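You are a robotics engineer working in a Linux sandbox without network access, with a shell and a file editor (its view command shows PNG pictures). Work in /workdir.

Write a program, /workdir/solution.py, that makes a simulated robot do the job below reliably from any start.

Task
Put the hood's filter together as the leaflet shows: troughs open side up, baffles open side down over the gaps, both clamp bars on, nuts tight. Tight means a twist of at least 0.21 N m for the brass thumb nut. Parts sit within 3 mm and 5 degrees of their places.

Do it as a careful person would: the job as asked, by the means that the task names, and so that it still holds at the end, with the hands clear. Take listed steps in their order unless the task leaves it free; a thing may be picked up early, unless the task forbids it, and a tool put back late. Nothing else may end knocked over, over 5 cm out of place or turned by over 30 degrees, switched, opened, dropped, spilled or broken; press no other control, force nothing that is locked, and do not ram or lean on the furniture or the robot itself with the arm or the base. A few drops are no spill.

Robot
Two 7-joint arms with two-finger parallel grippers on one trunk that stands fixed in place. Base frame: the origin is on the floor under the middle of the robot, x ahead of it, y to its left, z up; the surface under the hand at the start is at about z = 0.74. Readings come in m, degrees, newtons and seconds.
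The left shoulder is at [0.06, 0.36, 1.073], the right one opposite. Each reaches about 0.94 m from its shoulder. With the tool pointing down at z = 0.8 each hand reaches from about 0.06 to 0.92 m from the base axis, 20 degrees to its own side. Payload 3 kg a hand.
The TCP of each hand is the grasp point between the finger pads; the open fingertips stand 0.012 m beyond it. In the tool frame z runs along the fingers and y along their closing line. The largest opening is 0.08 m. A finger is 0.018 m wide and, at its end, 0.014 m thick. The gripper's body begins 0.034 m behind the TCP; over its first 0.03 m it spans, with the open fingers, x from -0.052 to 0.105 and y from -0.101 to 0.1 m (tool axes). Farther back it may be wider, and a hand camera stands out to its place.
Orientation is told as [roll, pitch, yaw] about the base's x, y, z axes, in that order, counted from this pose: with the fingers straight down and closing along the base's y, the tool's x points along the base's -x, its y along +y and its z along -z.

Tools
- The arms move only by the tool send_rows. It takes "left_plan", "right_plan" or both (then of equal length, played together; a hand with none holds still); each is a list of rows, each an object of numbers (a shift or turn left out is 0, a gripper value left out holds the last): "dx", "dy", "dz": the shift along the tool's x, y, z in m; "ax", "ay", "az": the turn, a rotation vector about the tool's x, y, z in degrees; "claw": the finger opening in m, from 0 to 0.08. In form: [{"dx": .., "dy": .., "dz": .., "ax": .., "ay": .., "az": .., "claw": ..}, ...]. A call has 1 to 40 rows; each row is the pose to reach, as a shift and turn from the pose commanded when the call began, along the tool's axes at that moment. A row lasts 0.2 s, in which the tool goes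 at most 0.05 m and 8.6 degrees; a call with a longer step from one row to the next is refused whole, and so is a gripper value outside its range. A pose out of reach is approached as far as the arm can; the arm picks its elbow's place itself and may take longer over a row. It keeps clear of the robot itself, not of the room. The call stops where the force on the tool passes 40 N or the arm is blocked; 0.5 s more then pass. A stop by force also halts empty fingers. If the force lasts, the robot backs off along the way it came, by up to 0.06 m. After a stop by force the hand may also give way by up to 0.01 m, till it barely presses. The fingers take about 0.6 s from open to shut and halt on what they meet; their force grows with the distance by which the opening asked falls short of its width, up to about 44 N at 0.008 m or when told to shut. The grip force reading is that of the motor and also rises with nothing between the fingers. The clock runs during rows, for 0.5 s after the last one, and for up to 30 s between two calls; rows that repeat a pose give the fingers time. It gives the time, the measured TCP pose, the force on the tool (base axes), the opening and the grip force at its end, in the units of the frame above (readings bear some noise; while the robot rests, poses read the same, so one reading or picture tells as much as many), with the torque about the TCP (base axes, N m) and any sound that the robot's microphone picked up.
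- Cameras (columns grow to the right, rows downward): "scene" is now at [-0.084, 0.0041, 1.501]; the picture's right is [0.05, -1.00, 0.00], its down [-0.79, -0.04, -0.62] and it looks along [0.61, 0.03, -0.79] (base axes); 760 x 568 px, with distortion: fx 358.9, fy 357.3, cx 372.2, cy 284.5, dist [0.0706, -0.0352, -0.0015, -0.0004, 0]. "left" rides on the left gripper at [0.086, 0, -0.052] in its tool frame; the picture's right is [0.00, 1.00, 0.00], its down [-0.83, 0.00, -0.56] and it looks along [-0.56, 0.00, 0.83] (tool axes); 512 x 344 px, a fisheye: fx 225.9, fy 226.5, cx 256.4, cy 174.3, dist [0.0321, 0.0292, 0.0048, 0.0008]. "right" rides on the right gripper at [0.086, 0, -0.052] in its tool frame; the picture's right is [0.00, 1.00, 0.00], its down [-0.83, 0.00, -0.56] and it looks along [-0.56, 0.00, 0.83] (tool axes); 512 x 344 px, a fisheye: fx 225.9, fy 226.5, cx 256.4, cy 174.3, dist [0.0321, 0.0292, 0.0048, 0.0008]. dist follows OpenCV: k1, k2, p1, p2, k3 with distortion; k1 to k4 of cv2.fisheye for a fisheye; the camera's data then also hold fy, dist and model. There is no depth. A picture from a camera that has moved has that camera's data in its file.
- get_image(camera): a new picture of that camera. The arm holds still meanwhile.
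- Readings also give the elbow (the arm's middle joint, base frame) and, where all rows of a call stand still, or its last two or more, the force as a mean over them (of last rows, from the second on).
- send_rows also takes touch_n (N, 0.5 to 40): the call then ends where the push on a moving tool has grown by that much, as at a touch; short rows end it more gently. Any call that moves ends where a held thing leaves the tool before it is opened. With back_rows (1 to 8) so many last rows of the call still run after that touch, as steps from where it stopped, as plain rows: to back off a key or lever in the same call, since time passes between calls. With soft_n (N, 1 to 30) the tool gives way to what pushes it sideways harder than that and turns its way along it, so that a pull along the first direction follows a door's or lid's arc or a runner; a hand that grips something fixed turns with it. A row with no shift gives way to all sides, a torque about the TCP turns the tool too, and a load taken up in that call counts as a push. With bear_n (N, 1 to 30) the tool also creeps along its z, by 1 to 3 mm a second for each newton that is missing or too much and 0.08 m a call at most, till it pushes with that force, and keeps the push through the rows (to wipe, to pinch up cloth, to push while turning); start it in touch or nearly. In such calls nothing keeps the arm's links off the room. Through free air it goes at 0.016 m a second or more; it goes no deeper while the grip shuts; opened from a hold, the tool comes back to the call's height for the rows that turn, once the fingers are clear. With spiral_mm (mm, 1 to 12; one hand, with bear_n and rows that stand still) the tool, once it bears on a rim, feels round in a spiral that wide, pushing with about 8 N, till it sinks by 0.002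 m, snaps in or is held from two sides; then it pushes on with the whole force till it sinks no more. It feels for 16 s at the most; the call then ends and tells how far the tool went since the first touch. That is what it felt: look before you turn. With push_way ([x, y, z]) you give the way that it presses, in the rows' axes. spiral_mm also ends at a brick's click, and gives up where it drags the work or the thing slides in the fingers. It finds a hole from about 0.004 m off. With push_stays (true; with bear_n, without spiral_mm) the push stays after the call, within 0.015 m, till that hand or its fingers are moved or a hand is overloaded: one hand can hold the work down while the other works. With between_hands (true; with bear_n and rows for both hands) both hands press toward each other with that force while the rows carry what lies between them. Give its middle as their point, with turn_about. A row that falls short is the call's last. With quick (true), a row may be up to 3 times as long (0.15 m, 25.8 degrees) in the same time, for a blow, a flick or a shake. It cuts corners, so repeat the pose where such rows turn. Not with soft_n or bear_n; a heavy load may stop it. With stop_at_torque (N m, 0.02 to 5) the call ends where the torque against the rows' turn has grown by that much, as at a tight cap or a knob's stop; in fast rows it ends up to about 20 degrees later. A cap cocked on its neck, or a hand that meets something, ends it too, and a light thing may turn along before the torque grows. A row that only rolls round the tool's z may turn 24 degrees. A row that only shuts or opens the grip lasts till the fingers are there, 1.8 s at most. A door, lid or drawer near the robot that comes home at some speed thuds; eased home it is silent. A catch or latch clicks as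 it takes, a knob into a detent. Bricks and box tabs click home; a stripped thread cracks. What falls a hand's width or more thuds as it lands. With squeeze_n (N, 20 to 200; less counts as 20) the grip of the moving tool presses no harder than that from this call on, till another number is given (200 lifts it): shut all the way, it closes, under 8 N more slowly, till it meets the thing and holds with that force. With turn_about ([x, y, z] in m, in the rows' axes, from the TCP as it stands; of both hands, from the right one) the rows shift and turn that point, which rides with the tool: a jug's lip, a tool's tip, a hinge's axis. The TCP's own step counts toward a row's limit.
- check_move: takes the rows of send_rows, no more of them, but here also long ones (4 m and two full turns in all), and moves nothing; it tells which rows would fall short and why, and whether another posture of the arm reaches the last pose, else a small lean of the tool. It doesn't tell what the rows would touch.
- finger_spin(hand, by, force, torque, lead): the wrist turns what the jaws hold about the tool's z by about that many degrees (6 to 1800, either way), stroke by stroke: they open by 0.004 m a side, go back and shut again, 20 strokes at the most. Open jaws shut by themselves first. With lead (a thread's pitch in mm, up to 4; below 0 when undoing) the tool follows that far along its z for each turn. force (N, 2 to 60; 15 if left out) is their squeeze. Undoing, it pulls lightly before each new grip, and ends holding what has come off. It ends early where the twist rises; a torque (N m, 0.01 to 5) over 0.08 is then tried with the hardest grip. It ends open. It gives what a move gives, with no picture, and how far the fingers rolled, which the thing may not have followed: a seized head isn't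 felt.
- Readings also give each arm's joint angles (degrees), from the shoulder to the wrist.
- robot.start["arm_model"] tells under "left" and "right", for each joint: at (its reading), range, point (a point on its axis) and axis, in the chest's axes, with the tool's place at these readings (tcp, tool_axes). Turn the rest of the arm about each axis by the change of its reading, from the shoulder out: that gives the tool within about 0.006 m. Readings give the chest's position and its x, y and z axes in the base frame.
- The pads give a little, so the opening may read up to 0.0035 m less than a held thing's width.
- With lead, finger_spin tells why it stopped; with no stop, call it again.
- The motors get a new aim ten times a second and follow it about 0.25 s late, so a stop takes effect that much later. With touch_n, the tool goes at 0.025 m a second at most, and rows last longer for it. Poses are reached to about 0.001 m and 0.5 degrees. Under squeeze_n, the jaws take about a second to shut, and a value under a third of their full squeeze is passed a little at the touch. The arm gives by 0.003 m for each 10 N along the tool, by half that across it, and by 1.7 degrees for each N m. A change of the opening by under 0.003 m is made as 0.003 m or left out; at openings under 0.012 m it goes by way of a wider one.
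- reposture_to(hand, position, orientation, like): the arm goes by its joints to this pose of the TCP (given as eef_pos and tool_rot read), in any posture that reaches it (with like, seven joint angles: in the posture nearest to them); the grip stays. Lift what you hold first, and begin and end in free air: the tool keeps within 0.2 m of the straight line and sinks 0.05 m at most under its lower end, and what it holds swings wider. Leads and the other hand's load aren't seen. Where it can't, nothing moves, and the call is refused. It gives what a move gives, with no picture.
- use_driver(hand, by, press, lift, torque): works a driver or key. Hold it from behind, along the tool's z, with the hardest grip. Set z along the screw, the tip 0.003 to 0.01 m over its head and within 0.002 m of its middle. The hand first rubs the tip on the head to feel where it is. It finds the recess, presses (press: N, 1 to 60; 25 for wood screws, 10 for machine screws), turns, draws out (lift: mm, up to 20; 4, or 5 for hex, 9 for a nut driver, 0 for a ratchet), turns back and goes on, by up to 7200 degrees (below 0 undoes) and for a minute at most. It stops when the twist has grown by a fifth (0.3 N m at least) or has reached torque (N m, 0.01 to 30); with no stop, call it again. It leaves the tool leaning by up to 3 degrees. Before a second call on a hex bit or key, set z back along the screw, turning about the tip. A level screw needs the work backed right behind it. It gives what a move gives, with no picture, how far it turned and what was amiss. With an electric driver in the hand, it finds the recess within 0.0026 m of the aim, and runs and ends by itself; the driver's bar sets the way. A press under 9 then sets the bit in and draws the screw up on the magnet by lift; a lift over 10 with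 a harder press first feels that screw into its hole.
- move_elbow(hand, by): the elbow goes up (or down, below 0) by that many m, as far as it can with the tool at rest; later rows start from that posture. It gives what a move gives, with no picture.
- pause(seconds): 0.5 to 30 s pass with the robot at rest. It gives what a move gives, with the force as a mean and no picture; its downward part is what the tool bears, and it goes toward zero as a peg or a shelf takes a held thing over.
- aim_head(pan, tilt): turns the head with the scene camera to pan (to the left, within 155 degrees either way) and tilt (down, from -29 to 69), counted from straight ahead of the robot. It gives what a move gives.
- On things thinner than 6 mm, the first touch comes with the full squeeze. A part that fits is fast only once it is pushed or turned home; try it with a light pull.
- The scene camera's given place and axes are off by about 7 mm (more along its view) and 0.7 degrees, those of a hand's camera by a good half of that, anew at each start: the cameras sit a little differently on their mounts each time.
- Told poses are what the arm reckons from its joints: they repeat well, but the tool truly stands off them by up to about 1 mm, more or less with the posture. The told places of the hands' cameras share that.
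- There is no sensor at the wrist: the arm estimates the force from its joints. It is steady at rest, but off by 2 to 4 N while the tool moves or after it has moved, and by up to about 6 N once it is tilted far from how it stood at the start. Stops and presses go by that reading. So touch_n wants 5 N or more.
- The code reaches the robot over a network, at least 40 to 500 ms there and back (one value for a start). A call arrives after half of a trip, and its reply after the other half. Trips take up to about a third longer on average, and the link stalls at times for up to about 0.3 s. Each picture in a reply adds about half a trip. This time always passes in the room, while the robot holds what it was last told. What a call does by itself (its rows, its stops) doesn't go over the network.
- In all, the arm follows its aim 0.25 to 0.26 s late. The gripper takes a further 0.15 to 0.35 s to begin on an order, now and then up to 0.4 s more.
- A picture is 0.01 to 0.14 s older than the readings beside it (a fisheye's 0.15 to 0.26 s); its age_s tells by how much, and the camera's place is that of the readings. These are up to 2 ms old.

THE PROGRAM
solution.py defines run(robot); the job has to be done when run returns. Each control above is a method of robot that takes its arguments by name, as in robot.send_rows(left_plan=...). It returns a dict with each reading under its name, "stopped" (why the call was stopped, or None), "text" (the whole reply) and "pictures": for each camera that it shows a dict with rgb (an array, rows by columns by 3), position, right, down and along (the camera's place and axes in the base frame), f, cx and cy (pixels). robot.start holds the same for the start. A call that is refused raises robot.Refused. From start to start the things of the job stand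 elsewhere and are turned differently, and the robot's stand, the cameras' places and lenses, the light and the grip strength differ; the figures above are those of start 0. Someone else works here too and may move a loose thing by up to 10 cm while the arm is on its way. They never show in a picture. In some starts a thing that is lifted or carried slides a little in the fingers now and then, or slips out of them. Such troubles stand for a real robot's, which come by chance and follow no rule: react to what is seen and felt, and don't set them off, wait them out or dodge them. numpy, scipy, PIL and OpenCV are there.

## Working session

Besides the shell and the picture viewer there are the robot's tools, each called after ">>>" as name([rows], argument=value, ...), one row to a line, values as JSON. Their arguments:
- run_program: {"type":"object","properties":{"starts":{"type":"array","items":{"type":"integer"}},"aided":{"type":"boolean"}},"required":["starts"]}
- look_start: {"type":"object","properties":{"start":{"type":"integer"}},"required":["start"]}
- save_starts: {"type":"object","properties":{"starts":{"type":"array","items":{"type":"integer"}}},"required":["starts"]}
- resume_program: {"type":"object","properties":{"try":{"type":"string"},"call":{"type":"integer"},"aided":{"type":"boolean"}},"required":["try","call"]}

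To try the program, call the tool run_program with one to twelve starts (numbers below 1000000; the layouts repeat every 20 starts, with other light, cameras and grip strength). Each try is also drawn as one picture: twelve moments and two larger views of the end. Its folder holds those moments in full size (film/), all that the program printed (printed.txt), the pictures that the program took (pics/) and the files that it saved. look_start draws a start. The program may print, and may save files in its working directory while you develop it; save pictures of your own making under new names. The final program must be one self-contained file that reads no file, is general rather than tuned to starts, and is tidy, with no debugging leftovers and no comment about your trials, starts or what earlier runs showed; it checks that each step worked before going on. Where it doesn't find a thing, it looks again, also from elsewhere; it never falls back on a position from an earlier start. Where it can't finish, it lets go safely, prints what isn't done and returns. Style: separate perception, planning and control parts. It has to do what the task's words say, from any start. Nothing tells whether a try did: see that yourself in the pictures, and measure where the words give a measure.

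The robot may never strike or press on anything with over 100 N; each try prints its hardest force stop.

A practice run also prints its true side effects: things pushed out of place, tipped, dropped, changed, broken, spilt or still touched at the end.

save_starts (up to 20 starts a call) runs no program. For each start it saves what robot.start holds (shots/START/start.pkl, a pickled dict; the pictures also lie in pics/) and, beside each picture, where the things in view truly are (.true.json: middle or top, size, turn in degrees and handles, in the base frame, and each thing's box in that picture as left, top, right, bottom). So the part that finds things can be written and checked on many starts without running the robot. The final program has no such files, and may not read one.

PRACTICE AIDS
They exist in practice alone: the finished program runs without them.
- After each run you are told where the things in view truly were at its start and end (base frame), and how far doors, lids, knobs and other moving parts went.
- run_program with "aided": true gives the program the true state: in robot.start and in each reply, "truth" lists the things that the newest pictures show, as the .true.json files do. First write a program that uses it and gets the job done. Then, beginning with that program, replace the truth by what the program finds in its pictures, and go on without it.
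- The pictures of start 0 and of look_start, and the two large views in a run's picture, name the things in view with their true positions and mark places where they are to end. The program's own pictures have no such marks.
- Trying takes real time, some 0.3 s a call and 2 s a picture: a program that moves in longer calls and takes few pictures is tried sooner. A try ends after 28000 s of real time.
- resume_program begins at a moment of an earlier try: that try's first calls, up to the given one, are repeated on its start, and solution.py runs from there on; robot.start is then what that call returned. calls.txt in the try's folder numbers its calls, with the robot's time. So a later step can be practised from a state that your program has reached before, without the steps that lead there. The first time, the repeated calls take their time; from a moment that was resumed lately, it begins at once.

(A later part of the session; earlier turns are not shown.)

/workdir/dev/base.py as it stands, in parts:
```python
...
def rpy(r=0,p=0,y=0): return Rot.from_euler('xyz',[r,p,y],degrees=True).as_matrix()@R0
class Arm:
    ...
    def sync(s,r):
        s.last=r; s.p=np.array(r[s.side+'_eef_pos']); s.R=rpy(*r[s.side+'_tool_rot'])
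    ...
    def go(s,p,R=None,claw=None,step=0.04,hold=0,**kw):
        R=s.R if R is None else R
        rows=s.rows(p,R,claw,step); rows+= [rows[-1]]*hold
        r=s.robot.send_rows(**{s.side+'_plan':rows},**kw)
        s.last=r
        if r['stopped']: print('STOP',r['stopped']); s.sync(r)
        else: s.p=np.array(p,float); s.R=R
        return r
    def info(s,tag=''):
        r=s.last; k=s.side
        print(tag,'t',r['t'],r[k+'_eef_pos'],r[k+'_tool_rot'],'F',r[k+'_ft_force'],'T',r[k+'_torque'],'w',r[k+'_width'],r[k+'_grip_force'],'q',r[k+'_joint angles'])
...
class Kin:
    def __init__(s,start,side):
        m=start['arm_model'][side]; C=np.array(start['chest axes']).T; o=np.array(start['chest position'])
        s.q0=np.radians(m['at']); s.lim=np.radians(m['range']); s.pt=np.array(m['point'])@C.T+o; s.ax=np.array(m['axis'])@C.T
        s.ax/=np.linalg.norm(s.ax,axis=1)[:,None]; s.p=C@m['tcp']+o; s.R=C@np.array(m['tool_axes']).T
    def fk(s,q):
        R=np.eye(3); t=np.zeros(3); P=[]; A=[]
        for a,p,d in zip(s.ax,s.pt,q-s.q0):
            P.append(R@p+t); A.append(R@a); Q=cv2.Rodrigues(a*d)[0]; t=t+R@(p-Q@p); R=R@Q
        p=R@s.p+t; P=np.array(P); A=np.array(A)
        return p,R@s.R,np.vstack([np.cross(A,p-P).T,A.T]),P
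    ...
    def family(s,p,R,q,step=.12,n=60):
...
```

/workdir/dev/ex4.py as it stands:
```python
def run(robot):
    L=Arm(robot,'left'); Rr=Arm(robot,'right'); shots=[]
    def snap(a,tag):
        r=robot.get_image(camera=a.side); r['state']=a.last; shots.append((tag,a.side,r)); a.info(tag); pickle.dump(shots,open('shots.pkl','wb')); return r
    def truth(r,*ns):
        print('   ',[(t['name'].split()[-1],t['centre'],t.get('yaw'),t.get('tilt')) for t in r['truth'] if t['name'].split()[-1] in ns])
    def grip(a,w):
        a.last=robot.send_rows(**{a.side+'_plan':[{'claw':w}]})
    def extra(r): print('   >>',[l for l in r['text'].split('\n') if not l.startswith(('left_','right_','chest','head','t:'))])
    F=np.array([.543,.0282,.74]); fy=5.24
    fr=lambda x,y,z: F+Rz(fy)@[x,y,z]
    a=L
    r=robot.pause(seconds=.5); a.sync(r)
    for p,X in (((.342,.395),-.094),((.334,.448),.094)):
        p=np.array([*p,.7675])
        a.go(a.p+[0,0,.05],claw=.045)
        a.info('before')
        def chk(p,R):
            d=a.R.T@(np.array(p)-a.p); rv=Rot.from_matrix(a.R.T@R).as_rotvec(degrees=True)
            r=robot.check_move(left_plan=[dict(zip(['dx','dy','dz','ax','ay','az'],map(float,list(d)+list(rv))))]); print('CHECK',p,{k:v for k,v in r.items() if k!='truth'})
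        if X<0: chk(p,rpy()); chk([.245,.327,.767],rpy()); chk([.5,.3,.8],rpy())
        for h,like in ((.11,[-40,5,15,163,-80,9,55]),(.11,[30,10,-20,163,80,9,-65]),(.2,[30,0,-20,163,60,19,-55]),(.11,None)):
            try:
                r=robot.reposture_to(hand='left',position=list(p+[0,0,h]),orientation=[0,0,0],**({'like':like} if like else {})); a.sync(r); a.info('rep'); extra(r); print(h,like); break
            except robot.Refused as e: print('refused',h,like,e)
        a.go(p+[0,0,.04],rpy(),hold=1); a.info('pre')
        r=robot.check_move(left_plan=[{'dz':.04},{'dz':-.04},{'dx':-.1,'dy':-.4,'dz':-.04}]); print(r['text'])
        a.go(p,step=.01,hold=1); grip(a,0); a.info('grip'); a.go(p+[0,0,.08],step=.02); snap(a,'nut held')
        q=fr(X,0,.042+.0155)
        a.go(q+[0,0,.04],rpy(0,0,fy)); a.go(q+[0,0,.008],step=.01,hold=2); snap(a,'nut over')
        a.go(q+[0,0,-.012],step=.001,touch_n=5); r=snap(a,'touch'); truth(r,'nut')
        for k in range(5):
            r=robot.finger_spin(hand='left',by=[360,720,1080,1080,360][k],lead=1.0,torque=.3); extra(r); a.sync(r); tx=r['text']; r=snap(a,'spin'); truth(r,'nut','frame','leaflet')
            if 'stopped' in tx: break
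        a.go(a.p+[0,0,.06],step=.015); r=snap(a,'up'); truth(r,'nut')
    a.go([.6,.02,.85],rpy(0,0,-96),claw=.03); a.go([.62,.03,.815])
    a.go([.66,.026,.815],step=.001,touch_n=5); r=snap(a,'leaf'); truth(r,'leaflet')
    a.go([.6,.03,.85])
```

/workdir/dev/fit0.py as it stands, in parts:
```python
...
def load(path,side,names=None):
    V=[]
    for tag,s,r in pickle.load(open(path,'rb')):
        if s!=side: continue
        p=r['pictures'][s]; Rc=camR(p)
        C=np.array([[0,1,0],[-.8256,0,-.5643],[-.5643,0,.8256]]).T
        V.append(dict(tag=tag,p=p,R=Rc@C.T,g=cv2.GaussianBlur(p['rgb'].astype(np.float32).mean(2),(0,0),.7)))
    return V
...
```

```bash
cd /workdir; cat runs/006*/printed.txt | sed 's/; the commanded pose now.*//' | cut -c1-700 | head -40
```

```text
before t 221.1 [0.4498, 0.0202, 0.8901] [0.0, -0.1, -84.7] F [-1.0, 1.1, -0.7] T [-0.16, 0.09, -0.25] w 0.0449 0.0 q [42.9, 11.3, -1.8, 134.1, 0.7, 34.5, -44.1]
CHECK [0.342  0.395  0.7675] {'stopped': None, 'text': 'every row is in reach', 'every row is in reach': '', 'pictures': {}}
CHECK [0.245, 0.327, 0.767] {'stopped': None, 'text': "left hand would fall short: row 1 (row 1: the arm would meet the robot's body; short by 0.026 m and 6.0 degrees; no clear posture reaches the last pose from here; it does with the tool turned by [0.0, 15.0, 0.0] degrees about the base axes)", 'left hand would fall short': "row 1 (row 1: the arm would meet the robot's body; short by 0.026 m and 6.0 degrees; no clear posture reaches the last pose from here; it does with the tool turned by [0.0, 15.0, 0.0] degrees about the base axes)", 'pictures': {}}
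CHECK [0.5, 0.3, 0.8] {'stopped': None, 'text': 'every row is in reach', 'every row is in reach': '', 'pictures': {}}
rep t 224.1 [0.3422, 0.3948, 0.8778] [-0.2, -0.1, 0.2] F [1.4, 2.1, 0.4] T [-0.27, 0.11, -0.02] w 0.0449 0.1 q [33.3, -30.9, -55.5, 173.7, -47.7, 34.7, 24.2]
   >> []
0.11 [-40, 5, 15, 163, -80, 9, 55]
pre t 225.2 [0.3425, 0.3956, 0.8146] [0.1, 0.1, 0.0] F [0.4, 2.3, 0.3] T [-0.41, -0.12, 0.14] w 0.0449 0.0 q [57.8, -6.0, -76.8, 173.6, -37.5, 9.8, 18.2]
left hand would fall short: row 1 (row 1: joint 4 at its end (1 is at the shoulder); short by 0.04 m and 0.0 degrees; another posture of the arm reaches the last pose)
grip t 228.0 [0.3417, 0.3957, 0.8144] [0.2, 0.0, 0.0] F [0.3, 2.5, 1.9] T [-0.43, -0.11, 0.1] w 0.0 31.4 q [57.3, -5.8, -76.3, 173.7, -37.6, 9.6, 18.3]
nut held t 229.5 [0.342, 0.3951, 0.8949] [0.2, -0.1, -0.1] F [-0.2, 1.2, -0.8] T [-0.39, 0.04, -0.01] w 0.0 31.3 q [32.9, -37.2, -54.4, 173.4, -48.4, 41.4, 25.0]
nut over t 235.8 [0.4485, 0.0199, 0.851] [0.1, 0.0, 4.9] F [0.2, 2.2, 2.0] T [-0.2, 0.07, 0.05] w 0.0 31.7 q [79.9, 20.9, -36.8, 133.4, 23.7, 31.9, 29.4]
touch t 241.0 [0.4478, 0.0197, 0.8309] [0.1, 0.0, 4.9] F [0.2, 2.0, 0.8] T [-0.13, 0.01, 0.11] w 0.0 31.5 q [77.8, 23.7, -34.0, 132.9, 26.7, 29.8, 27.4]
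    [('nut', [0.334, 0.448, 0.759], -118.0, 0), ('nut', [0.342, 0.395, 0.759], -71.0, 0)]
   >> ['fingers rolled: 0.0', 'strokes: 0', 'stopped: the jaws are shut, and hold nothing']
spin t 243.4 [0.4478, 0.0196, 0.831] [0.1, 0.0, 4.9] F [0.2, 2.2, 0.7] T [-0.15, 0.01, 0.12] w 0.0 31.4 q [77.8, 23.7, -34.0, 132.9, 26.7, 29.8, 27.4]
    [('frame', [0.543, 0.028, 0.761], -85.0, 0), ('nut', [0.334, 0.448, 0.759], -118.0, 0), ('nut', [0.342, 0.395, 0.759], -71.0, 0), ('leaflet', [0.793, 0.013, 0.873], -96.0, 0)]
up t 245.4 [0.4481, 0.0197, 0.8911] [0.1, -0.1, 4.9] F [-0.4, 2.1, 0.2] T [-0.16, -0.07, -0.18] w 0.0 31.3 q [82.5, 14.8, -40.4, 133.8, 16.2, 35.9, 34.7]
    [('nut', [0.334, 0.448, 0.759], -118.0, 0), ('nut', [0.342, 0.395, 0.759], -71.0, 0)]
before t 246.7 [0.4478, 0.0192, 0.9411] [0.2, 0.0, 4.8] F [1.3, 3.1, 0.0] T [-0.3, 0.32, -0.04] w 0.0453 0.0 q [84.7, 7.3, -43.3, 132.9, 7.2, 42.2, 41.0]
rep t 249.5 [0.3337, 0.4479, 0.8778] [0.1, 0.0, 0.0] F [1.5, 2.1, 1.2] T [-0.19, 0.01, -0.04] w 0.0453 0.1 q [19.3, -28.0, -50.5, 173.7, -42.8, 32.3, 10.3]
   >> []
0.11 [-40, 5, 15, 163, -80, 9, 55]
pre t 250.9 [0.3339, 0.4481, 0.8113] [-0.2, 0.1, 0.0] F [-0.3, 1.7, 1.7] T [-0.34, -0.03, -0.01] w 0.0453 0.1 q [54.5, -4.0, -81.4, 173.6, -28.4, 8.2, 1.2]
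left hand would fall short: row 1 (row 1: joint 4 at its end (1 is at the shoulder); short by 0.039 m and 0.0 degrees; another posture of the arm reaches the last pose)
grip t 253.7 [0.3344, 0.4477, 0.8107] [-0.1, 0.2, 0.0] F [0.0, 2.7, 0.7] T [-0.41, -0.09, -0.01] w 0.0 34.1 q [56.7, -3.4, -82.7, 173.8, -25.9, 7.6, -0.4]
nut held t 255.3 [0.3338, 0.4484, 0.8906] [0.0, 0.2, 0.0] F [1.2, 1.3, -1.6] T [-0.19, -0.01, 0.01] w 0.0 33.7 q [24.4, -35.9, -56.8, 172.6, -49.1, 40.5, 14.7]
nut over t 262.2 [0.637, 0.0371, 0.8487] [-0.1, 0.0, 5.3] F [-1.2, 2.4, 0.4] T [-0.33, -0.29, 0.0] w 0.0 33.6 q [61.2, 42.8, -36.3, 100.0, 32.7, 48.1, 15.0]
touch t 267.4 [0.6371, 0.0368, 0.829] [-0.1, -0.1, 5.3] F [0.1, 2.3, 0.8] T [-0.28, -0.11, -0.04] w 0.0 34.0 q [60.2, 44.7, -34.9, 99.5, 33.7, 46.5, 14.5]
    [('nut', [0.334, 0.448, 0.759], -118.0, 0), ('nut', [0.342, 0.395, 0.759], -71.0, 0)]
   >> ['fingers rolled: 0.0', 'strokes: 0', 'stopped: the jaws are shut, and hold nothing']
spin t 269.8 [0.6372, 0.0368, 0.8292] [-0.1, -0.1, 5.3] F [-0.1, 2.3, 0.7] T [-0.29, -0.14, -0.04] w 0.0 34.1 q [60.2, 44.7, -34.9, 99.5, 33.7, 46.5, 14.5]
    [('frame', [0.543, 0.028, 0.761], -85.0, 0), ('nut', [0.334, 0.448, 0.759], -118.0, 0), ('nut', [0.342, 0.395, 0.759], -71.0, 0), ('leaflet', [0.793, 0.013, 0.873], -96.0, 0)]
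up t 271.5 [0.6367, 0.0369, 0.8888] [-0.1, -0.1, 5.3] F [-0.8, 2.7, -1.2] T [-0.3, -0.32, -0.03] w 0.0 33.8 q [62.1, 38.6, -37.7, 100.2, 29.4, 51.3, 16.9]
    [('nut', [0.334, 0.448, 0.759], -118.0, 0), ('nut', [0.342, 0.395, 0.759], -71.0, 0)]
Traceback (most recent call last):
```

```bash
cd /workdir; cat > dev/t4.py <<'EOF'
from base import *
import re
np.set_printoptions(suppress=True,linewidth=200)
st=pickle.load(open('shots/0/start.pkl','rb')); K=Kin(st,'left')
rows=[]
for l in open('runs/002_start0/printed.txt'):
    m=re.match(r'(.*) t [\d.]+ (\[.*?\]) (\[.*?\]) F .* q (\[.*\])',l)
    if m: rows.append((m[1],np.array(eval(m[2])),rpy(*eval(m[3])),np.radians(eval(m[4]))))
def track(q,p1,R1,w,gain,qr):
    p0,R0_,_,_=K.fk(q); rv=cv2.Rodrigues(R1@R0_.T)[0].ravel(); n=int(max(np.linalg.norm(p1-p0)/.01,np.linalg.norm(rv)/.04,1))
    for i in range(1,n+1):
        p=p0+(p1-p0)*i/n; R=cv2.Rodrigues(rv*i/n)[0]@R0_
        for k in range(3):
            pp,RR,J,_=K.fk(q); e=np.r_[p-pp,cv2.Rodrigues(R@RR.T)[0].ravel()]
            Ji=(w[:,None]*J.T)@np.linalg.inv(J@(w[:,None]*J.T)+1e-5*np.eye(6))
            q=q+Ji@e
    return q
for a,b in zip(rows[:15],rows[1:16]):
    q=track(a[3],b[1],b[2],np.ones(7),0,None); print(b[0].ljust(14),np.degrees(b[3]).round(0),np.degrees(q-b[3]).round(0),K.fk(b[3])[3][3].round(2),K.fk(q)[3][3].round(2))
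q=track(rows[15][3],np.array([.342,.395,.82]),rpy(),np.ones(7),0,None); print(np.degrees(q).round(0),np.degrees(rows[16][3]))
EOF
python3 dev/t4.py
```

```text
leaflet2       [ 11.  18.  15. 124. -58.  19.  76.] [-0.  0.  0. -0. -0.  0.  0.] [0.23 0.31 1.35] [0.23 0.31 1.35]
leaflet3       [ 20.  27.  17. 110. -55.  29.  79.] [-1.  0.  1.  0. -0.  0.  0.] [0.25 0.27 1.32] [0.25 0.27 1.32]
frame top      [ -3.  36.  38. 101.  -6.  70.  42.] [ 0. -0. -1. -0.  0. -0. -0.] [0.3  0.32 1.29] [0.3  0.32 1.29]
frame          [  6.  30.  29. 119. -24.  37.  56.] [-0.  0.  0.  0. -0.  0.  0.] [0.28 0.3  1.31] [0.28 0.3  1.31]
far stud       [  8.  42.  25. 102. -25.  41.  51.] [-1.  0.  1. -0. -1.  0.  0.] [0.32 0.29 1.26] [0.32 0.29 1.26]
far left       [ -0.  38.  26. 111. -26.  37.  47.] [ 1. -0. -1.  0.  1. -0. -1.] [0.31 0.33 1.28] [0.31 0.32 1.28]
far left low   [ 14.  30.   9. 125. -47.  16.  71.] [-0. -0.  0.  0. -0. -0.  0.] [0.28 0.29 1.3 ] [0.28 0.29 1.3 ]
far mid low    [ 20.  35.  11. 117. -44.  22.  73.] [-0.  0.  0. -0. -1.  0.  0.] [0.29 0.26 1.29] [0.29 0.26 1.29]
near stud      [  9.  27.  27. 130. -27.  28.  63.] [ 1. -0. -1.  0.  1. -0. -1.] [0.26 0.29 1.32] [0.26 0.29 1.32]
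near left      [  2.  22.  27. 139. -26.  23.  56.] [-1.  0.  1. -0. -0.  0.  0.] [0.25 0.32 1.34] [0.25 0.32 1.34]
near side      [ -7.  33.  43. 129. -42.  33. -17.] [ 0.  0. -0.  0. -0.  0.  0.] [0.29 0.33 1.3 ] [0.29 0.33 1.3 ]
near side2     [  2.  40.  42. 118. -43.  39. -12.] [ 0. -0. -0. -0.  0. -0. -0.] [0.31 0.29 1.28] [0.31 0.29 1.28]
bars           [ -3.  25.  43. 144. -46.  24.  -5.] [-1.  0.  1. -0. -1.  0.  0.] [0.25 0.31 1.33] [0.25 0.32 1.33]
bars end       [-21.  16.  45. 158. -46.  15. -17.] [ 1. -0. -0.  0.  1. -0. -1.] [0.21 0.36 1.36] [0.21 0.35 1.36]
bars2          [ 14.  18.  31. 149. -32.  18.  74.] [ 1. -0. -1.  0.  0. -0. -0.] [0.21 0.28 1.35] [0.21 0.28 1.35]
[-28.  -5.  25. 176.  13.   9. -16.] [-95.6 -31.4 112.6 165.1  87.1  28.8 -66.1]
```

```bash
cd /workdir; python3 - <<'EOF'
s=open('dev/ex4.py').read()
i=s.index("        a.info('before')"); j=s.index("        a.go(p+[0,0,.04],rpy(),hold=1)")
s=s[:i]+"""        K=Kin(robot.start0,'left'); q0=np.radians(a.last['left_joint angles'])
        fam=K.family(p+[0,0,.11],rpy(),K.q0,n=45)
        fam=[q for q in fam if np.minimum(q-K.lim[:,0],K.lim[:,1]-q).min()>np.radians(8) and K.fk(q)[3][3][2]>1.25]
        fam.sort(key=lambda q:np.abs(q-q0).max())
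        for q in fam[::3]:
            try:
                r=robot.reposture_to(hand='left',position=list(p+[0,0,.11]),orientation=[0,0,0],like=list(np.degrees(q))); a.sync(r); print('like',np.degrees(q).round()); a.info('rep'); break
            except robot.Refused as e: print('refused',np.degrees(q).round(),e)
"""+s[j:]
s=s.replace("def run(robot):\n","def run(robot):\n    robot.start0=pickle.load(open('/workdir/shots/0/start.pkl','rb')) if 'arm_model' not in robot.start else robot.start\n    print('arm_model' in robot.start)\n")
s=s.replace("a.go([.66,.026,.815],step=.001","a.go([.655,.026,.815],step=.001")
s=s.replace("a.info('grip'); a.go","a.info('grip'); assert a.last['left_width']>.02; a.go")
open('dev/ex4.py','w').write(s)
EOF
cat dev/base.py dev/ex4.py > solution.py; python3 - <<'EOF'
import pickle
s=open('/workdir/solution.py').read()
d=pickle.load(open('/workdir/shots/0/start.pkl','rb'))
s=s.replace("pickle.load(open('/workdir/shots/0/start.pkl','rb'))",repr({k:d[k] for k in ('arm_model','chest axes','chest position')}))
open('/workdir/solution.py','w').write(s)
EOF
```

```text
(no output)
```

>>> resume_program(try="004_start0", call=124, aided=true)

```text
start 0: the program ran to its end; ended at 478 s after 44 calls; force stops 0; side effects: none; picture: runs/007_start0/film.png
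truly, at the start (base frame, m): filter frame middle [0.543, 0.028, 0.761], turned -85.0 degrees; short steel trough middle [0.576, 0.304, 0.759], turned -6.0 degrees; short steel trough middle [0.495, 0.332, 0.759], turned 2.0 degrees; short steel trough middle [0.418, 0.324, 0.759], turned 4.0 degrees; long steel baffle middle [0.652, -0.33, 0.757], turned -52.0 degrees; long steel baffle middle [0.499, -0.27, 0.76], turned 1.0 degrees; long steel baffle middle [0.422, -0.267, 0.76], turned 0.0 degrees; long steel baffle middle [0.35, -0.29, 0.76], turned -178.0 degrees; blue clamp bar middle [0.317, 0.032, 0.764], turned -85.0 degrees; blue clamp bar middle [0.372, 0.037, 0.764], turned -85.0 degrees; brass thumb nut middle [0.334, 0.448, 0.759], turned -118.0 degrees; brass thumb nut middle [0.342, 0.395, 0.759], turned -71.0 degrees; filter leaflet middle [0.793, 0.013, 0.873], turned -96.0 degrees; trough board middle [0.457, 0.335, 0.746], turned -88.0 degrees; baffle board middle [0.461, -0.266, 0.746], turned -89.0 degrees; clamp bar board middle [0.344, 0.035, 0.75], turned -85.0 degrees
truly, at the end (base frame, m): filter frame middle [0.538, 0.029, 0.761], turned -86.0 degrees; short steel trough middle [0.534, 0.089, 0.751], turned 94.0 degrees; short steel trough middle [0.543, -0.031, 0.751], turned 94.0 degrees; long steel baffle middle [0.545, -0.061, 0.758], turned -86.0 degrees; long steel baffle middle [0.541, -0.001, 0.758], turned -86.0 degrees; long steel baffle middle [0.536, 0.059, 0.758], turned -85.0 degrees; long steel baffle middle [0.532, 0.119, 0.758], turned 94.0 degrees; blue clamp bar middle [0.445, 0.022, 0.77], turned -86.0 degrees; blue clamp bar middle [0.632, 0.036, 0.771], turned -86.0 degrees; brass thumb nut middle [0.667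, 0.058, 0.747], turned 151.0 degrees; brass thumb nut middle [0.445, 0.022, 0.781], turned -94.0 degrees; filter leaflet middle [0.793, 0.013, 0.873], turned -96.0 degrees; baffle board middle [0.461, -0.266, 0.746], turned -89.0 degrees; clamp bar board middle [0.344, 0.035, 0.75], turned -85.0 degrees; teal t-shirt middle [0.595, -0.598, 0.762], its own corners (two of the hem, then the upper outer ends) [[0.618, -0.649, 0.743], [0.589, -0.594, 0.742], [0.657, -0.566, 0.741], [0.48, -0.642, 0.741]], the middle of its top edge [0.56, -0.553, 0.742], 22% lying open; trough board middle [0.457, 0.335, 0.746], turned -88.0 degrees
.8] F [-0.4, 1.3, 0.3] T [-0.22, -0.32, -0.11] w 0.0412 0.0 q [6.9, 29.6, 30.5, 131.9, -36.6, 26.4, -76.2]
    [('frame', [0.538, 0.029, 0.761], -86.0, 0), ('nut', [0.334, 0.448, 0.759], -118.0, 0), ('nut', [0.445, 0.022, 0.781], -94.0, 0), ('leaflet', [0.793, 0.013, 0.873], -96.0, 0)]
up t 416.3 [0.4446, 0.0227, 0.8508] [0.0, 1.0, -143.8] F [0.2, 1.4, -1.5] T [-0.27, -0.08, -0.1] w 0.0412 0.0 q [0.3, 20.9, 38.9, 134.2, -27.0, 31.9, -83.1]
    [('nut', [0.334, 0.448, 0.759], -118.0, 0), ('nut', [0.445, 0.022, 0.781], -94.0, 0)]
pre t 423.2 [0.3328, 0.4481, 0.8083] [-0.1, -0.1, 0.1] F [1.1, 0.0, -1.1] T [0.09, 0.03, -0.05] w 0.0451 0.0 q [-103.2, -3.2, 94.4, 173.8, 28.6, 6.7, -37.2]
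every row is in reach
grip t 428.2 [0.3334, 0.4482, 0.7685] [0.0, -0.1, 0.0] F [-0.1, 0.3, 1.3] T [-0.22, -0.11, 0.06] w 0.0267 44.2 q [-117.7, -29.6, 123.4, 162.7, 90.3, 24.3, -80.8]
nut held t 429.7 [0.3332, 0.4482, 0.848] [-0.1, -0.1, 0.0] F [0.3, 3.0, -1.0] T [-0.51, -0.12, -0.06] w 0.0267 43.9 q [-74.6, -28.9, 75.7, 171.2, 62.0, 32.2, -58.6]
nut over t 436.7 [0.6369, 0.0368, 0.8054] [0.3, 0.0, 5.5] F [-1.1, 1.8, 0.9] T [-0.18, -0.04, 0.22] w 0.0267 43.8 q [-104.8, -60.6, 124.8, 96.4, 58.5, 56.7, 3.3]
STOP stopped in row 10 (left hand): the force on the tool changed by as much as was asked; the commanded pose now lies on the row's line, as far along as the tool got
touch t 439.5 [0.6366, 0.0374, 0.7983] [0.3, 0.0, 5.5] F [0.0, 2.1, 2.0] T [-0.36, -0.1, 0.14] w 0.0267 43.9 q [-105.2, -61.2, 125.3, 96.2, 59.0, 56.2, 3.1]
    [('nut', [0.637, 0.037, 0.789], -112.0, 0), ('nut', [0.445, 0.022, 0.781], -94.0, 0)]
   >> ['fingers rolled: 210.0', 'strokes: 2', 'stopped: the grip shut on nothing']
spin t 463.2 [0.6367, 0.038, 0.7957] [-0.1, 0.0, -24.6] F [-1.7, 0.6, 0.8] T [-0.11, -0.2, 0.21] w 0.0 28.7 q [-104.6, -62.3, 124.3, 96.2, 61.0, 57.0, -28.0]
    [('frame', [0.538, 0.029, 0.761], -86.0, 0), ('nut', [0.667, 0.058, 0.747], 151.0, 180), ('nut', [0.445, 0.022, 0.781], -94.0, 0), ('leaflet', [0.793, 0.013, 0.873], -96.0, 0)]
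up t 464.9 [0.6364, 0.0381, 0.8551] [-0.2, 0.0, -24.6] F [0.4, 0.6, -1.0] T [-0.26, -0.01, -0.19] w 0.0 28.9 q [-101.7, -57.5, 119.4, 97.8, 57.2, 61.1, -26.7]
    [('nut', [0.667, 0.058, 0.747], 151.0, 180), ('nut', [0.445, 0.022, 0.781], -94.0, 0)]
leaf t 476.8 [0.6549, 0.0264, 0.815] [-0.1, 0.2, -96.1] F [-2.1, 1.3, -1.1] T [-0.46, -0.25, 0.0] w 0.0299 0.1 q [-110.9, -57.6, 130.7, 91.7, 50.7, 55.6, -93.7]
    [('leaflet', [0.793, 0.013, 0.873], -96.0, 0)]
```

```bash
cd /workdir; cat runs/007*/printed.txt | sed 's/; the commanded pose now.*//' | cut -c1-400 | head -42
```

```text
True
pre t 226.3 [0.3425, 0.3949, 0.8074] [-0.3, 0.1, 0.0] F [0.9, 1.0, 1.7] T [-0.11, -0.09, -0.06] w 0.0449 0.1 q [96.8, 35.3, -79.9, 167.3, 82.1, 35.4, -61.2]
every row is in reach
grip t 229.7 [0.3429, 0.3948, 0.7675] [-0.2, 0.1, -0.1] F [0.3, 2.4, 0.9] T [-0.21, 0.06, 0.14] w 0.026 44.0 q [83.2, 39.5, -63.7, 163.0, 94.4, 35.1, -69.6]
nut held t 231.2 [0.3429, 0.3953, 0.8469] [-0.3, 0.2, -0.1] F [1.1, 2.5, -1.8] T [-0.42, 0.12, -0.21] w 0.026 44.0 q [112.2, 38.1, -98.1, 170.3, 70.4, 40.7, -53.1]
nut over t 236.2 [0.4493, 0.0192, 0.8057] [-0.2, 0.1, 5.2] F [1.2, 0.0, -0.4] T [0.0, 0.07, 0.1] w 0.026 43.4 q [108.8, 53.5, -65.0, 127.4, 70.1, 51.0, 2.1]
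STOP stopped in row 12 (left hand): the force on the tool changed by as much as was asked
touch t 239.5 [0.4497, 0.0195, 0.796] [-0.2, 0.1, 5.2] F [-1.0, 2.9, 2.0] T [-0.21, -0.04, 0.23] w 0.026 44.2 q [107.7, 54.1, -63.5, 126.9, 71.1, 50.2, 1.5]
    [('nut', [0.334, 0.448, 0.759], -118.0, 0), ('nut', [0.449, 0.02, 0.787], -66.0, 0)]
   >> ['fingers rolled: 360.0', 'strokes: 3']
spin t 259.7 [0.449, 0.0183, 0.7949] [-0.2, 0.0, -175.1] F [-0.4, 0.1, 0.9] T [0.0, -0.06, 0.01] w 0.0414 0.1 q [18.0, 26.9, 20.6, 131.9, -22.8, 24.7, -117.5]
    [('frame', [0.541, 0.027, 0.761], -84.0, 0), ('nut', [0.334, 0.448, 0.759], -118.0, 0), ('nut', [0.448, 0.018, 0.786], -67.0, 0), ('leaflet', [0.793, 0.013, 0.873], -96.0, 0)]
   >> ['fingers rolled: 720.0', 'strokes: 6']
spin t 313.8 [0.447, 0.0189, 0.7928] [-0.6, -0.6, -175.8] F [0.3, 2.0, -0.1] T [-0.23, 0.08, -0.15] w 0.0414 0.1 q [4.9, 30.5, 32.7, 130.6, -35.5, 28.5, -109.6]
    [('frame', [0.54, 0.028, 0.761], -85.0, 0), ('nut', [0.334, 0.448, 0.759], -118.0, 0), ('nut', [0.447, 0.019, 0.784], -68.0, 0), ('leaflet', [0.793, 0.013, 0.873], -96.0, 0)]
   >> ['fingers rolled: 1000.0', 'strokes: 7']
spin t 379.1 [0.4451, 0.0223, 0.791] [-0.2, -0.9, 83.2] F [0.2, 0.3, 0.6] T [0.0, -0.1, 0.02] w 0.0414 0.1 q [-14.2, 41.0, 51.1, 129.0, -58.0, 38.1, -196.2]
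    [('frame', [0.538, 0.029, 0.761], -86.0, 0), ('nut', [0.334, 0.448, 0.759], -118.0, 0), ('nut', [0.444, 0.022, 0.782], 11.0, 0), ('leaflet', [0.793, 0.013, 0.873], -96.0, 0)]
   >> ['fingers rolled: 87.0', 'strokes: 4', 'stopped: the twist at the wrist rose to the torque asked for']
spin t 414.6 [0.4452, 0.0222, 0.7909] [0.0, 0.9, -143.8] F [-0.4, 1.3, 0.3] T [-0.22, -0.32, -0.11] w 0.0412 0.0 q [6.9, 29.6, 30.5, 131.9, -36.6, 26.4, -76.2]
    [('frame', [0.538, 0.029, 0.761], -86.0, 0), ('nut', [0.334, 0.448, 0.759], -118.0, 0), ('nut', [0.445, 0.022, 0.781], -94.0, 0), ('leaflet', [0.793, 0.013, 0.873], -96.0, 0)]
up t 416.3 [0.4446, 0.0227, 0.8508] [0.0, 1.0, -143.8] F [0.2, 1.4, -1.5] T [-0.27, -0.08, -0.1] w 0.0412 0.0 q [0.3, 20.9, 38.9, 134.2, -27.0, 31.9, -83.1]
    [('nut', [0.334, 0.448, 0.759], -118.0, 0), ('nut', [0.445, 0.022, 0.781], -94.0, 0)]
pre t 423.2 [0.3328, 0.4481, 0.8083] [-0.1, -0.1, 0.1] F [1.1, 0.0, -1.1] T [0.09, 0.03, -0.05] w 0.0451 0.0 q [-103.2, -3.2, 94.4, 173.8, 28.6, 6.7, -37.2]
every row is in reach
grip t 428.2 [0.3334, 0.4482, 0.7685] [0.0, -0.1, 0.0] F [-0.1, 0.3, 1.3] T [-0.22, -0.11, 0.06] w 0.0267 44.2 q [-117.7, -29.6, 123.4, 162.7, 90.3, 24.3, -80.8]
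nut held t 429.7 [0.3332, 0.4482, 0.848] [-0.1, -0.1, 0.0] F [0.3, 3.0, -1.0] T [-0.51, -0.12, -0.06] w 0.0267 43.9 q [-74.6, -28.9, 75.7, 171.2, 62.0, 32.2, -58.6]
nut over t 436.7 [0.6369, 0.0368, 0.8054] [0.3, 0.0, 5.5] F [-1.1, 1.8, 0.9] T [-0.18, -0.04, 0.22] w 0.0267 43.8 q [-104.8, -60.6, 124.8, 96.4, 58.5, 56.7, 3.3]
STOP stopped in row 10 (left hand): the force on the tool changed by as much as was asked
touch t 439.5 [0.6366, 0.0374, 0.7983] [0.3, 0.0, 5.5] F [0.0, 2.1, 2.0] T [-0.36, -0.1, 0.14] w 0.0267 43.9 q [-105.2, -61.2, 125.3, 96.2, 59.0, 56.2, 3.1]
    [('nut', [0.637, 0.037, 0.789], -112.0, 0), ('nut', [0.445, 0.022, 0.781], -94.0, 0)]
   >> ['fingers rolled: 210.0', 'strokes: 2', 'stopped: the grip shut on nothing']
spin t 463.2 [0.6367, 0.038, 0.7957] [-0.1, 0.0, -24.6] F [-1.7, 0.6, 0.8] T [-0.11, -0.2, 0.21] w 0.0 28.7 q [-104.6, -62.3, 124.3, 96.2, 61.0, 57.0, -28.0]
    [('frame', [0.538, 0.029, 0.761], -86.0, 0), ('nut', [0.667, 0.058, 0.747], 151.0, 180), ('nut', [0.445, 0.022, 0.781], -94.0, 0), ('leaflet', [0.793, 0.013, 0.873], -96.0, 0)]
up t 464.9 [0.6364, 0.0381, 0.8551] [-0.2, 0.0, -24.6] F [0.4, 0.6, -1.0] T [-0.26, -0.01, -0.19] w 0.0 28.9 q [-101.7, -57.5, 119.4, 97.8, 57.2, 61.1, -26.7]
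    [('nut', [0.667, 0.058, 0.747], 151.0, 180), ('nut', [0.445, 0.022, 0.781], -94.0, 0)]
leaf t 476.8 [0.6549, 0.0264, 0.815] [-0.1, 0.2, -96.1] F [-2.1, 1.3, -1.1] T [-0.46, -0.25, 0.0] w 0.0299 0.1 q [-110.9, -57.6, 130.7, 91.7, 50.7, 55.6, -93.7]
    [('leaflet', [0.793, 0.013, 0.873], -96.0, 0)]
```

```bash
cd /workdir; mkdir -p src; cat > src/a_head.py <<'EOF'
"""Assemble a baffle filter: three troughs, four baffles, two clamp bars, two thumb nuts.

The file has four parts: geometry and the shapes of the parts, perception, planning, control.
Lengths are in metres, angles in degrees unless a name says otherwise.
"""
import math

import cv2
import numpy as np
from scipy.ndimage import map_coordinates
from scipy.spatial.transform import Rotation

# ======================================================================================
# Geometry
# ======================================================================================

UP = np.array([0.0, 0.0, 1.0])
TOOL_DOWN = np.diag([-1.0, 1.0, -1.0])      # the tool's axes at roll = pitch = yaw = 0


def turn(vector):
    """Rotation matrix of a rotation vector in radians."""
    return cv2.Rodrigues(np.asarray(vector, float))[0]


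def turn_vector(matrix):
    return Rotation.from_matrix(matrix).as_rotvec()


def about(axis, degrees):
    return turn(np.eye(3)["xyz".index(axis)] * math.radians(degrees))


def unit(v):
    v = np.asarray(v, float)
    return v / np.maximum(np.linalg.norm(v, axis=-1, keepdims=True), 1e-12)


def wrap(angle, period=360.0):
    return (angle + period / 2) % period - period / 2


def angle_between(a, b):
    return math.degrees(math.acos(np.clip(unit(a) @ unit(b), -1, 1)))


class Pose:
    """A rigid placement: position p and axes R (as columns)."""

    def __init__(self, p=(0, 0, 0), R=np.eye(3)):
        self.p = np.array(p, float)
        self.R = np.array(R, float)

    @staticmethod
    def flat(x, y, z, yaw=0.0):
        return Pose((x, y, z), about("z", yaw))

    def __matmul__(self, other):
        return Pose(self.R @ other.p + self.p, self.R @ other.R)

    def inv(self):
        return Pose(-self.R.T @ self.p, self.R.T)

    def apply(self, points):
        return np.asarray(points, float) @ self.R.T + self.p

    def shifted(self, shift):
        return Pose(self.p + shift, self.R)

    def raised(self, height):
        return self.shifted(height * UP)

    def at_height(self, z):
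        return self.raised(z - self.p[2])

    def nudged(self, step):
        """Moved by step[:3] and turned by step[3:] (radians), both in its own axes."""
        return self @ Pose(step[:3], turn(step[3:]))

    def step_to(self, other):
        return np.r_[self.R.T @ (other.p - self.p), turn_vector(self.R.T @ other.R)]

    @property
    def yaw(self):
        return math.degrees(math.atan2(self.R[1, 0] - self.R[0, 1], self.R[0, 0] + self.R[1, 1]))

    @property
    def tilt(self):
        return angle_between(self.R[:, 2], UP)


def tool_pose(position, yaw=0.0, pitch=0.0):
    """A hand pointing down; a positive pitch turns its camera towards straight down."""
    return Pose(position, about("z", yaw) @ about("y", pitch) @ TOOL_DOWN)


EOF
cat > src/d_kin.py <<'EOF'
# ======================================================================================
# Planning: postures and paths
# ======================================================================================

ROW_SHIFT, ROW_TURN = 0.045, 8.0            # longest step from one row to the next
YAW_MIDDLE = {"left": -70.0, "right": 70.0}  # middle of each wrist's range of yaw
LOWEST_ELBOW = 1.12


def split_yaw(side, R):
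    """A tool orientation as a yaw within the wrist's range and the lean that remains."""
    upright = Pose(R=R @ TOOL_DOWN)
    yaw = YAW_MIDDLE[side] + wrap(upright.yaw - YAW_MIDDLE[side])
    return yaw, turn_vector(about("z", -yaw) @ upright.R)


def interpolate(side, start, goals, shift=ROW_SHIFT, degrees=ROW_TURN):
    """Poses along straight lines through the goals, turning the way the wrist allows."""
    poses = []
    for goal in goals:
        (yaw0, lean0), (yaw1, lean1) = split_yaw(side, start.R), split_yaw(side, goal.R)
        swing = math.hypot(yaw1 - yaw0, math.degrees(np.linalg.norm(lean1 - lean0)))
        count = max(1, math.ceil(max(np.linalg.norm(goal.p - start.p) / shift, swing / degrees)))
        for k in np.arange(1, count + 1) / count:
            R = about("z", yaw0 + k * (yaw1 - yaw0)) @ turn(lean0 + k * (lean1 - lean0))
            poses.append(Pose(start.p + k * (goal.p - start.p), R @ TOOL_DOWN))
        start = goal
    return poses


class Kinematics:
    """The joints of one arm. All methods take a stack of postures, in radians."""

    def __init__(self, start, side):
        model, chest = start["arm_model"][side], np.array(start["chest axes"]).T
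        origin = np.array(start["chest position"])
        self.side = side
        self.zero = np.radians(model["at"])
        self.limits = np.radians(model["range"])
        self.points = np.array(model["point"]) @ chest.T + origin
        self.axes = unit(np.array(model["axis"]) @ chest.T)
        self.tool = Pose(chest @ model["tcp"] + origin, chest @ np.array(model["tool_axes"]).T)
        self.cross = np.array([np.cross(np.eye(3), axis) for axis in self.axes])

    def forward(self, q):
        """Tool positions, tool axes, Jacobians and elbow positions."""
        R, t = np.tile(np.eye(3), (len(q), 1, 1)), np.zeros((len(q), 3))
        points, axes = [], []
        for point, axis, K, angle in zip(self.points, self.axes, self.cross, (q - self.zero).T):
            points.append(R @ point + t)
            axes.append(R @ axis)
            angle = angle[:, None, None]
            R = R @ (np.eye(3) + np.sin(angle) * K + (1 - np.cos(angle)) * (K @ K))
            t = points[-1] - R @ point
        p, points, axes = R @ self.tool.p + t, np.stack(points, 1), np.stack(axes, 1)
        jacobian = np.concatenate([np.cross(axes, p[:, None] - points), axes], 2)
        return p, R @ self.tool.R, jacobian.transpose(0, 2, 1), points[:, 3]

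    def follow(self, q, pose, rounds=2):
        """The least joint motion that brings the tool to a nearby pose."""
        for _ in range(rounds):
            p, R, J, elbow = self.forward(q)
            spin = 0.5 * np.cross(R.transpose(0, 2, 1), pose.R.T).sum(1)
            error = np.concatenate([pose.p - p, spin], 1)
            JT = J.transpose(0, 2, 1)
            step = (JT @ np.linalg.solve(J @ JT + 2e-5 * np.eye(6), error[..., None]))[..., 0]
            q = q + step / np.maximum(1, np.abs(step).max(1, keepdims=True) / 0.4)
        return q, np.linalg.norm(error[:, :3], axis=1), elbow

    def margin(self, q, elbow):
        """Degrees left to the nearest joint limit, a stretched arm or a low elbow."""
        joints = np.degrees(np.minimum(q - self.limits[:, 0], self.limits[:, 1] - q).min(1))
        stretch = (np.degrees(q[:, 3]) - 35.0) / 2
        inward = elbow[:, 1] * np.sign(self.points[0, 1])
        return np.min([joints, stretch, 200 * (elbow[:, 2] - LOWEST_ELBOW),
                       200 * (inward - 0.10)], axis=0)

    def track(self, q, poses):
        """The smallest margin of each posture while the tool runs through the poses."""
        worst = np.full(len(q), 90.0)
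        for pose in poses:
            q, error, elbow = self.follow(q, pose)
            worst = np.minimum(worst, np.where(error > 0.004, -30.0, self.margin(q, elbow)))
        return worst

    def swivels(self, q, stride=0.16, count=22):
        """Postures with the same tool pose as q, in order; also the index of q among them."""
        p, R, J, _ = self.forward(q[None])
        pose, way = Pose(p[0], R[0]), np.linalg.svd(J[0])[2][-1]
        ends, ways = np.array([q, q]), np.array([way, -way])
        sides, alive = ([], []), np.array([True, True])
        for _ in range(count):
            ends, _, elbow = self.follow(ends + stride * ways, pose)
            alive &= self.margin(ends, elbow) > 1.0
            if not alive.any():
                break
            for k in np.flatnonzero(alive):
                sides[k].append(ends[k])
            null = np.linalg.svd(self.forward(ends)[2])[2][:, -1]
            ways = null * np.sign((null * ways).sum(1, keepdims=True))
        return np.array(sides[1][::-1] + [q] + sides[0]), len(sides[1])

    def best_swivel(self, q, start, goals, enough=8.0):
        """The margin of a path and the postures to pass, with the tool at rest, before it."""
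        poses = interpolate(self.side, start, goals, 0.03, 10.0)
        direct = self.track(q[None], poses)[0]
        if direct >= enough:
            return direct, []
        family, here = self.swivels(q)
        margins = self.track(family, poses)
        best = int(np.argmax(np.minimum(margins, enough + 4)
                             - 0.12 * np.abs(np.arange(len(family)) - here)))
        steps = math.ceil(abs(best - here) / 8)
        stops = np.linspace(here, best, steps + 1)[1:].round().astype(int)
        return margins[best], [family[k] for k in stops]


EOF
cat > dev/t5.py <<'EOF'
import pickle,json,time
exec(open('src/a_head.py').read()); exec(open('src/d_kin.py').read())
for s in range(20):
    st=pickle.load(open(f'shots/{s}/start.pkl','rb')); T=json.load(open(f'shots/{s}/pics/000_scene.true.json'))['things']
    f=[t for t in T if t['name']=='filter frame'][0]; F=Pose.flat(*f['centre'][:2],.74,f['yaw']+90)
    K={a:Kinematics(st,a) for a in ('left','right')}; home={}; Q={}
    for a,sg in (('left',1),('right',-1)):
        home[a]=tool_pose((.52,.40*sg,.95)); q=K[a].zero[None]
        for p in interpolate(a,K[a].tool,[home[a]],.02): q,_,_=K[a].follow(q,p)
        Q[a]=q[0]
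    out=[]
    for t in T:
        n=t['name'].split()[-1]
        if n not in ('nut','trough','baffle','bar'): continue
        c=np.array(t['centre']); res=[]
        yaws={'nut':[0,-90,90,180],'bar':[t['yaw'],t['yaw']+180]}.get(n,[t['yaw']+90,t['yaw']-90])
        t0=time.time()
        for a in K:
            best=-99
            for y in yaws:
                g=tool_pose((c[0],c[1],.767),y)
                ends=[tool_pose(F.apply([0,0,.06]),F.yaw+e) for e in ((0,) if n!='bar' else ((-90,) if a=='left' else (90,)))]
                m,st_=K[a].best_swivel(Q[a],home[a],[g.raised(.09),g,g.raised(.045),ends[0]])
                best=max(best,m)
                if best>8: break
            res.append(round(best))
        if res[0 if c[1]>0 else 1]<6: out.append(f'{n}({c[0]:.2f},{c[1]:.2f}) {res}')
    print(s,out,round(time.time()-t0,2))
EOF
python3 dev/t5.py
```

```text
0 ['baffle(0.35,-0.29) [8, 4]', 'nut(0.33,0.45) [5, -30]', 'nut(0.34,0.40) [4, -30]'] 0.95
1 [] 0.49
2 ['baffle(0.36,-0.22) [9, 5]'] 0.5
3 [] 0.47
4 [] 0.44
5 [] 0.47
6 [] 0.18
7 ['trough(0.32,0.29) [2, 7]', 'baffle(0.30,-0.27) [9, 0]', 'nut(0.25,0.38) [-30, -3]'] 0.88
8 ['baffle(0.38,-0.36) [-5, 5]', 'nut(0.39,0.34) [5, -3]'] 0.05
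9 ['baffle(0.35,-0.21) [9, 4]', 'nut(0.30,0.28) [0, 9]'] 0.6
10 ['baffle(0.37,-0.28) [8, 3]', 'baffle(0.29,-0.28) [9, -3]', 'nut(0.27,0.23) [-2, 12]', 'nut(0.25,0.38) [-30, -5]'] 0.86
11 ['nut(0.37,0.24) [5, 12]'] 0.38
12 ['nut(0.37,0.36) [2, -7]'] 0.43
13 ['baffle(0.30,-0.28) [8, -1]', 'nut(0.32,0.38) [0, -6]', 'nut(0.26,0.35) [-30, -1]'] 0.72
14 ['baffle(0.38,-0.30) [5, 5]', 'baffle(0.30,-0.22) [8, -4]', 'nut(0.28,0.46) [-4, -30]', 'nut(0.24,0.33) [-30, 3]'] 0.85
15 ['baffle(0.35,-0.21) [9, 4]'] 0.69
16 [] 0.51
17 ['baffle(0.27,-0.20) [11, -1]', 'nut(0.25,0.28) [-30, 8]'] 0.19
18 ['nut(0.36,0.36) [5, -4]'] 0.05
19 ['baffle(0.32,-0.30) [7, 2]', 'nut(0.35,0.37) [5, -5]'] 0.45
```

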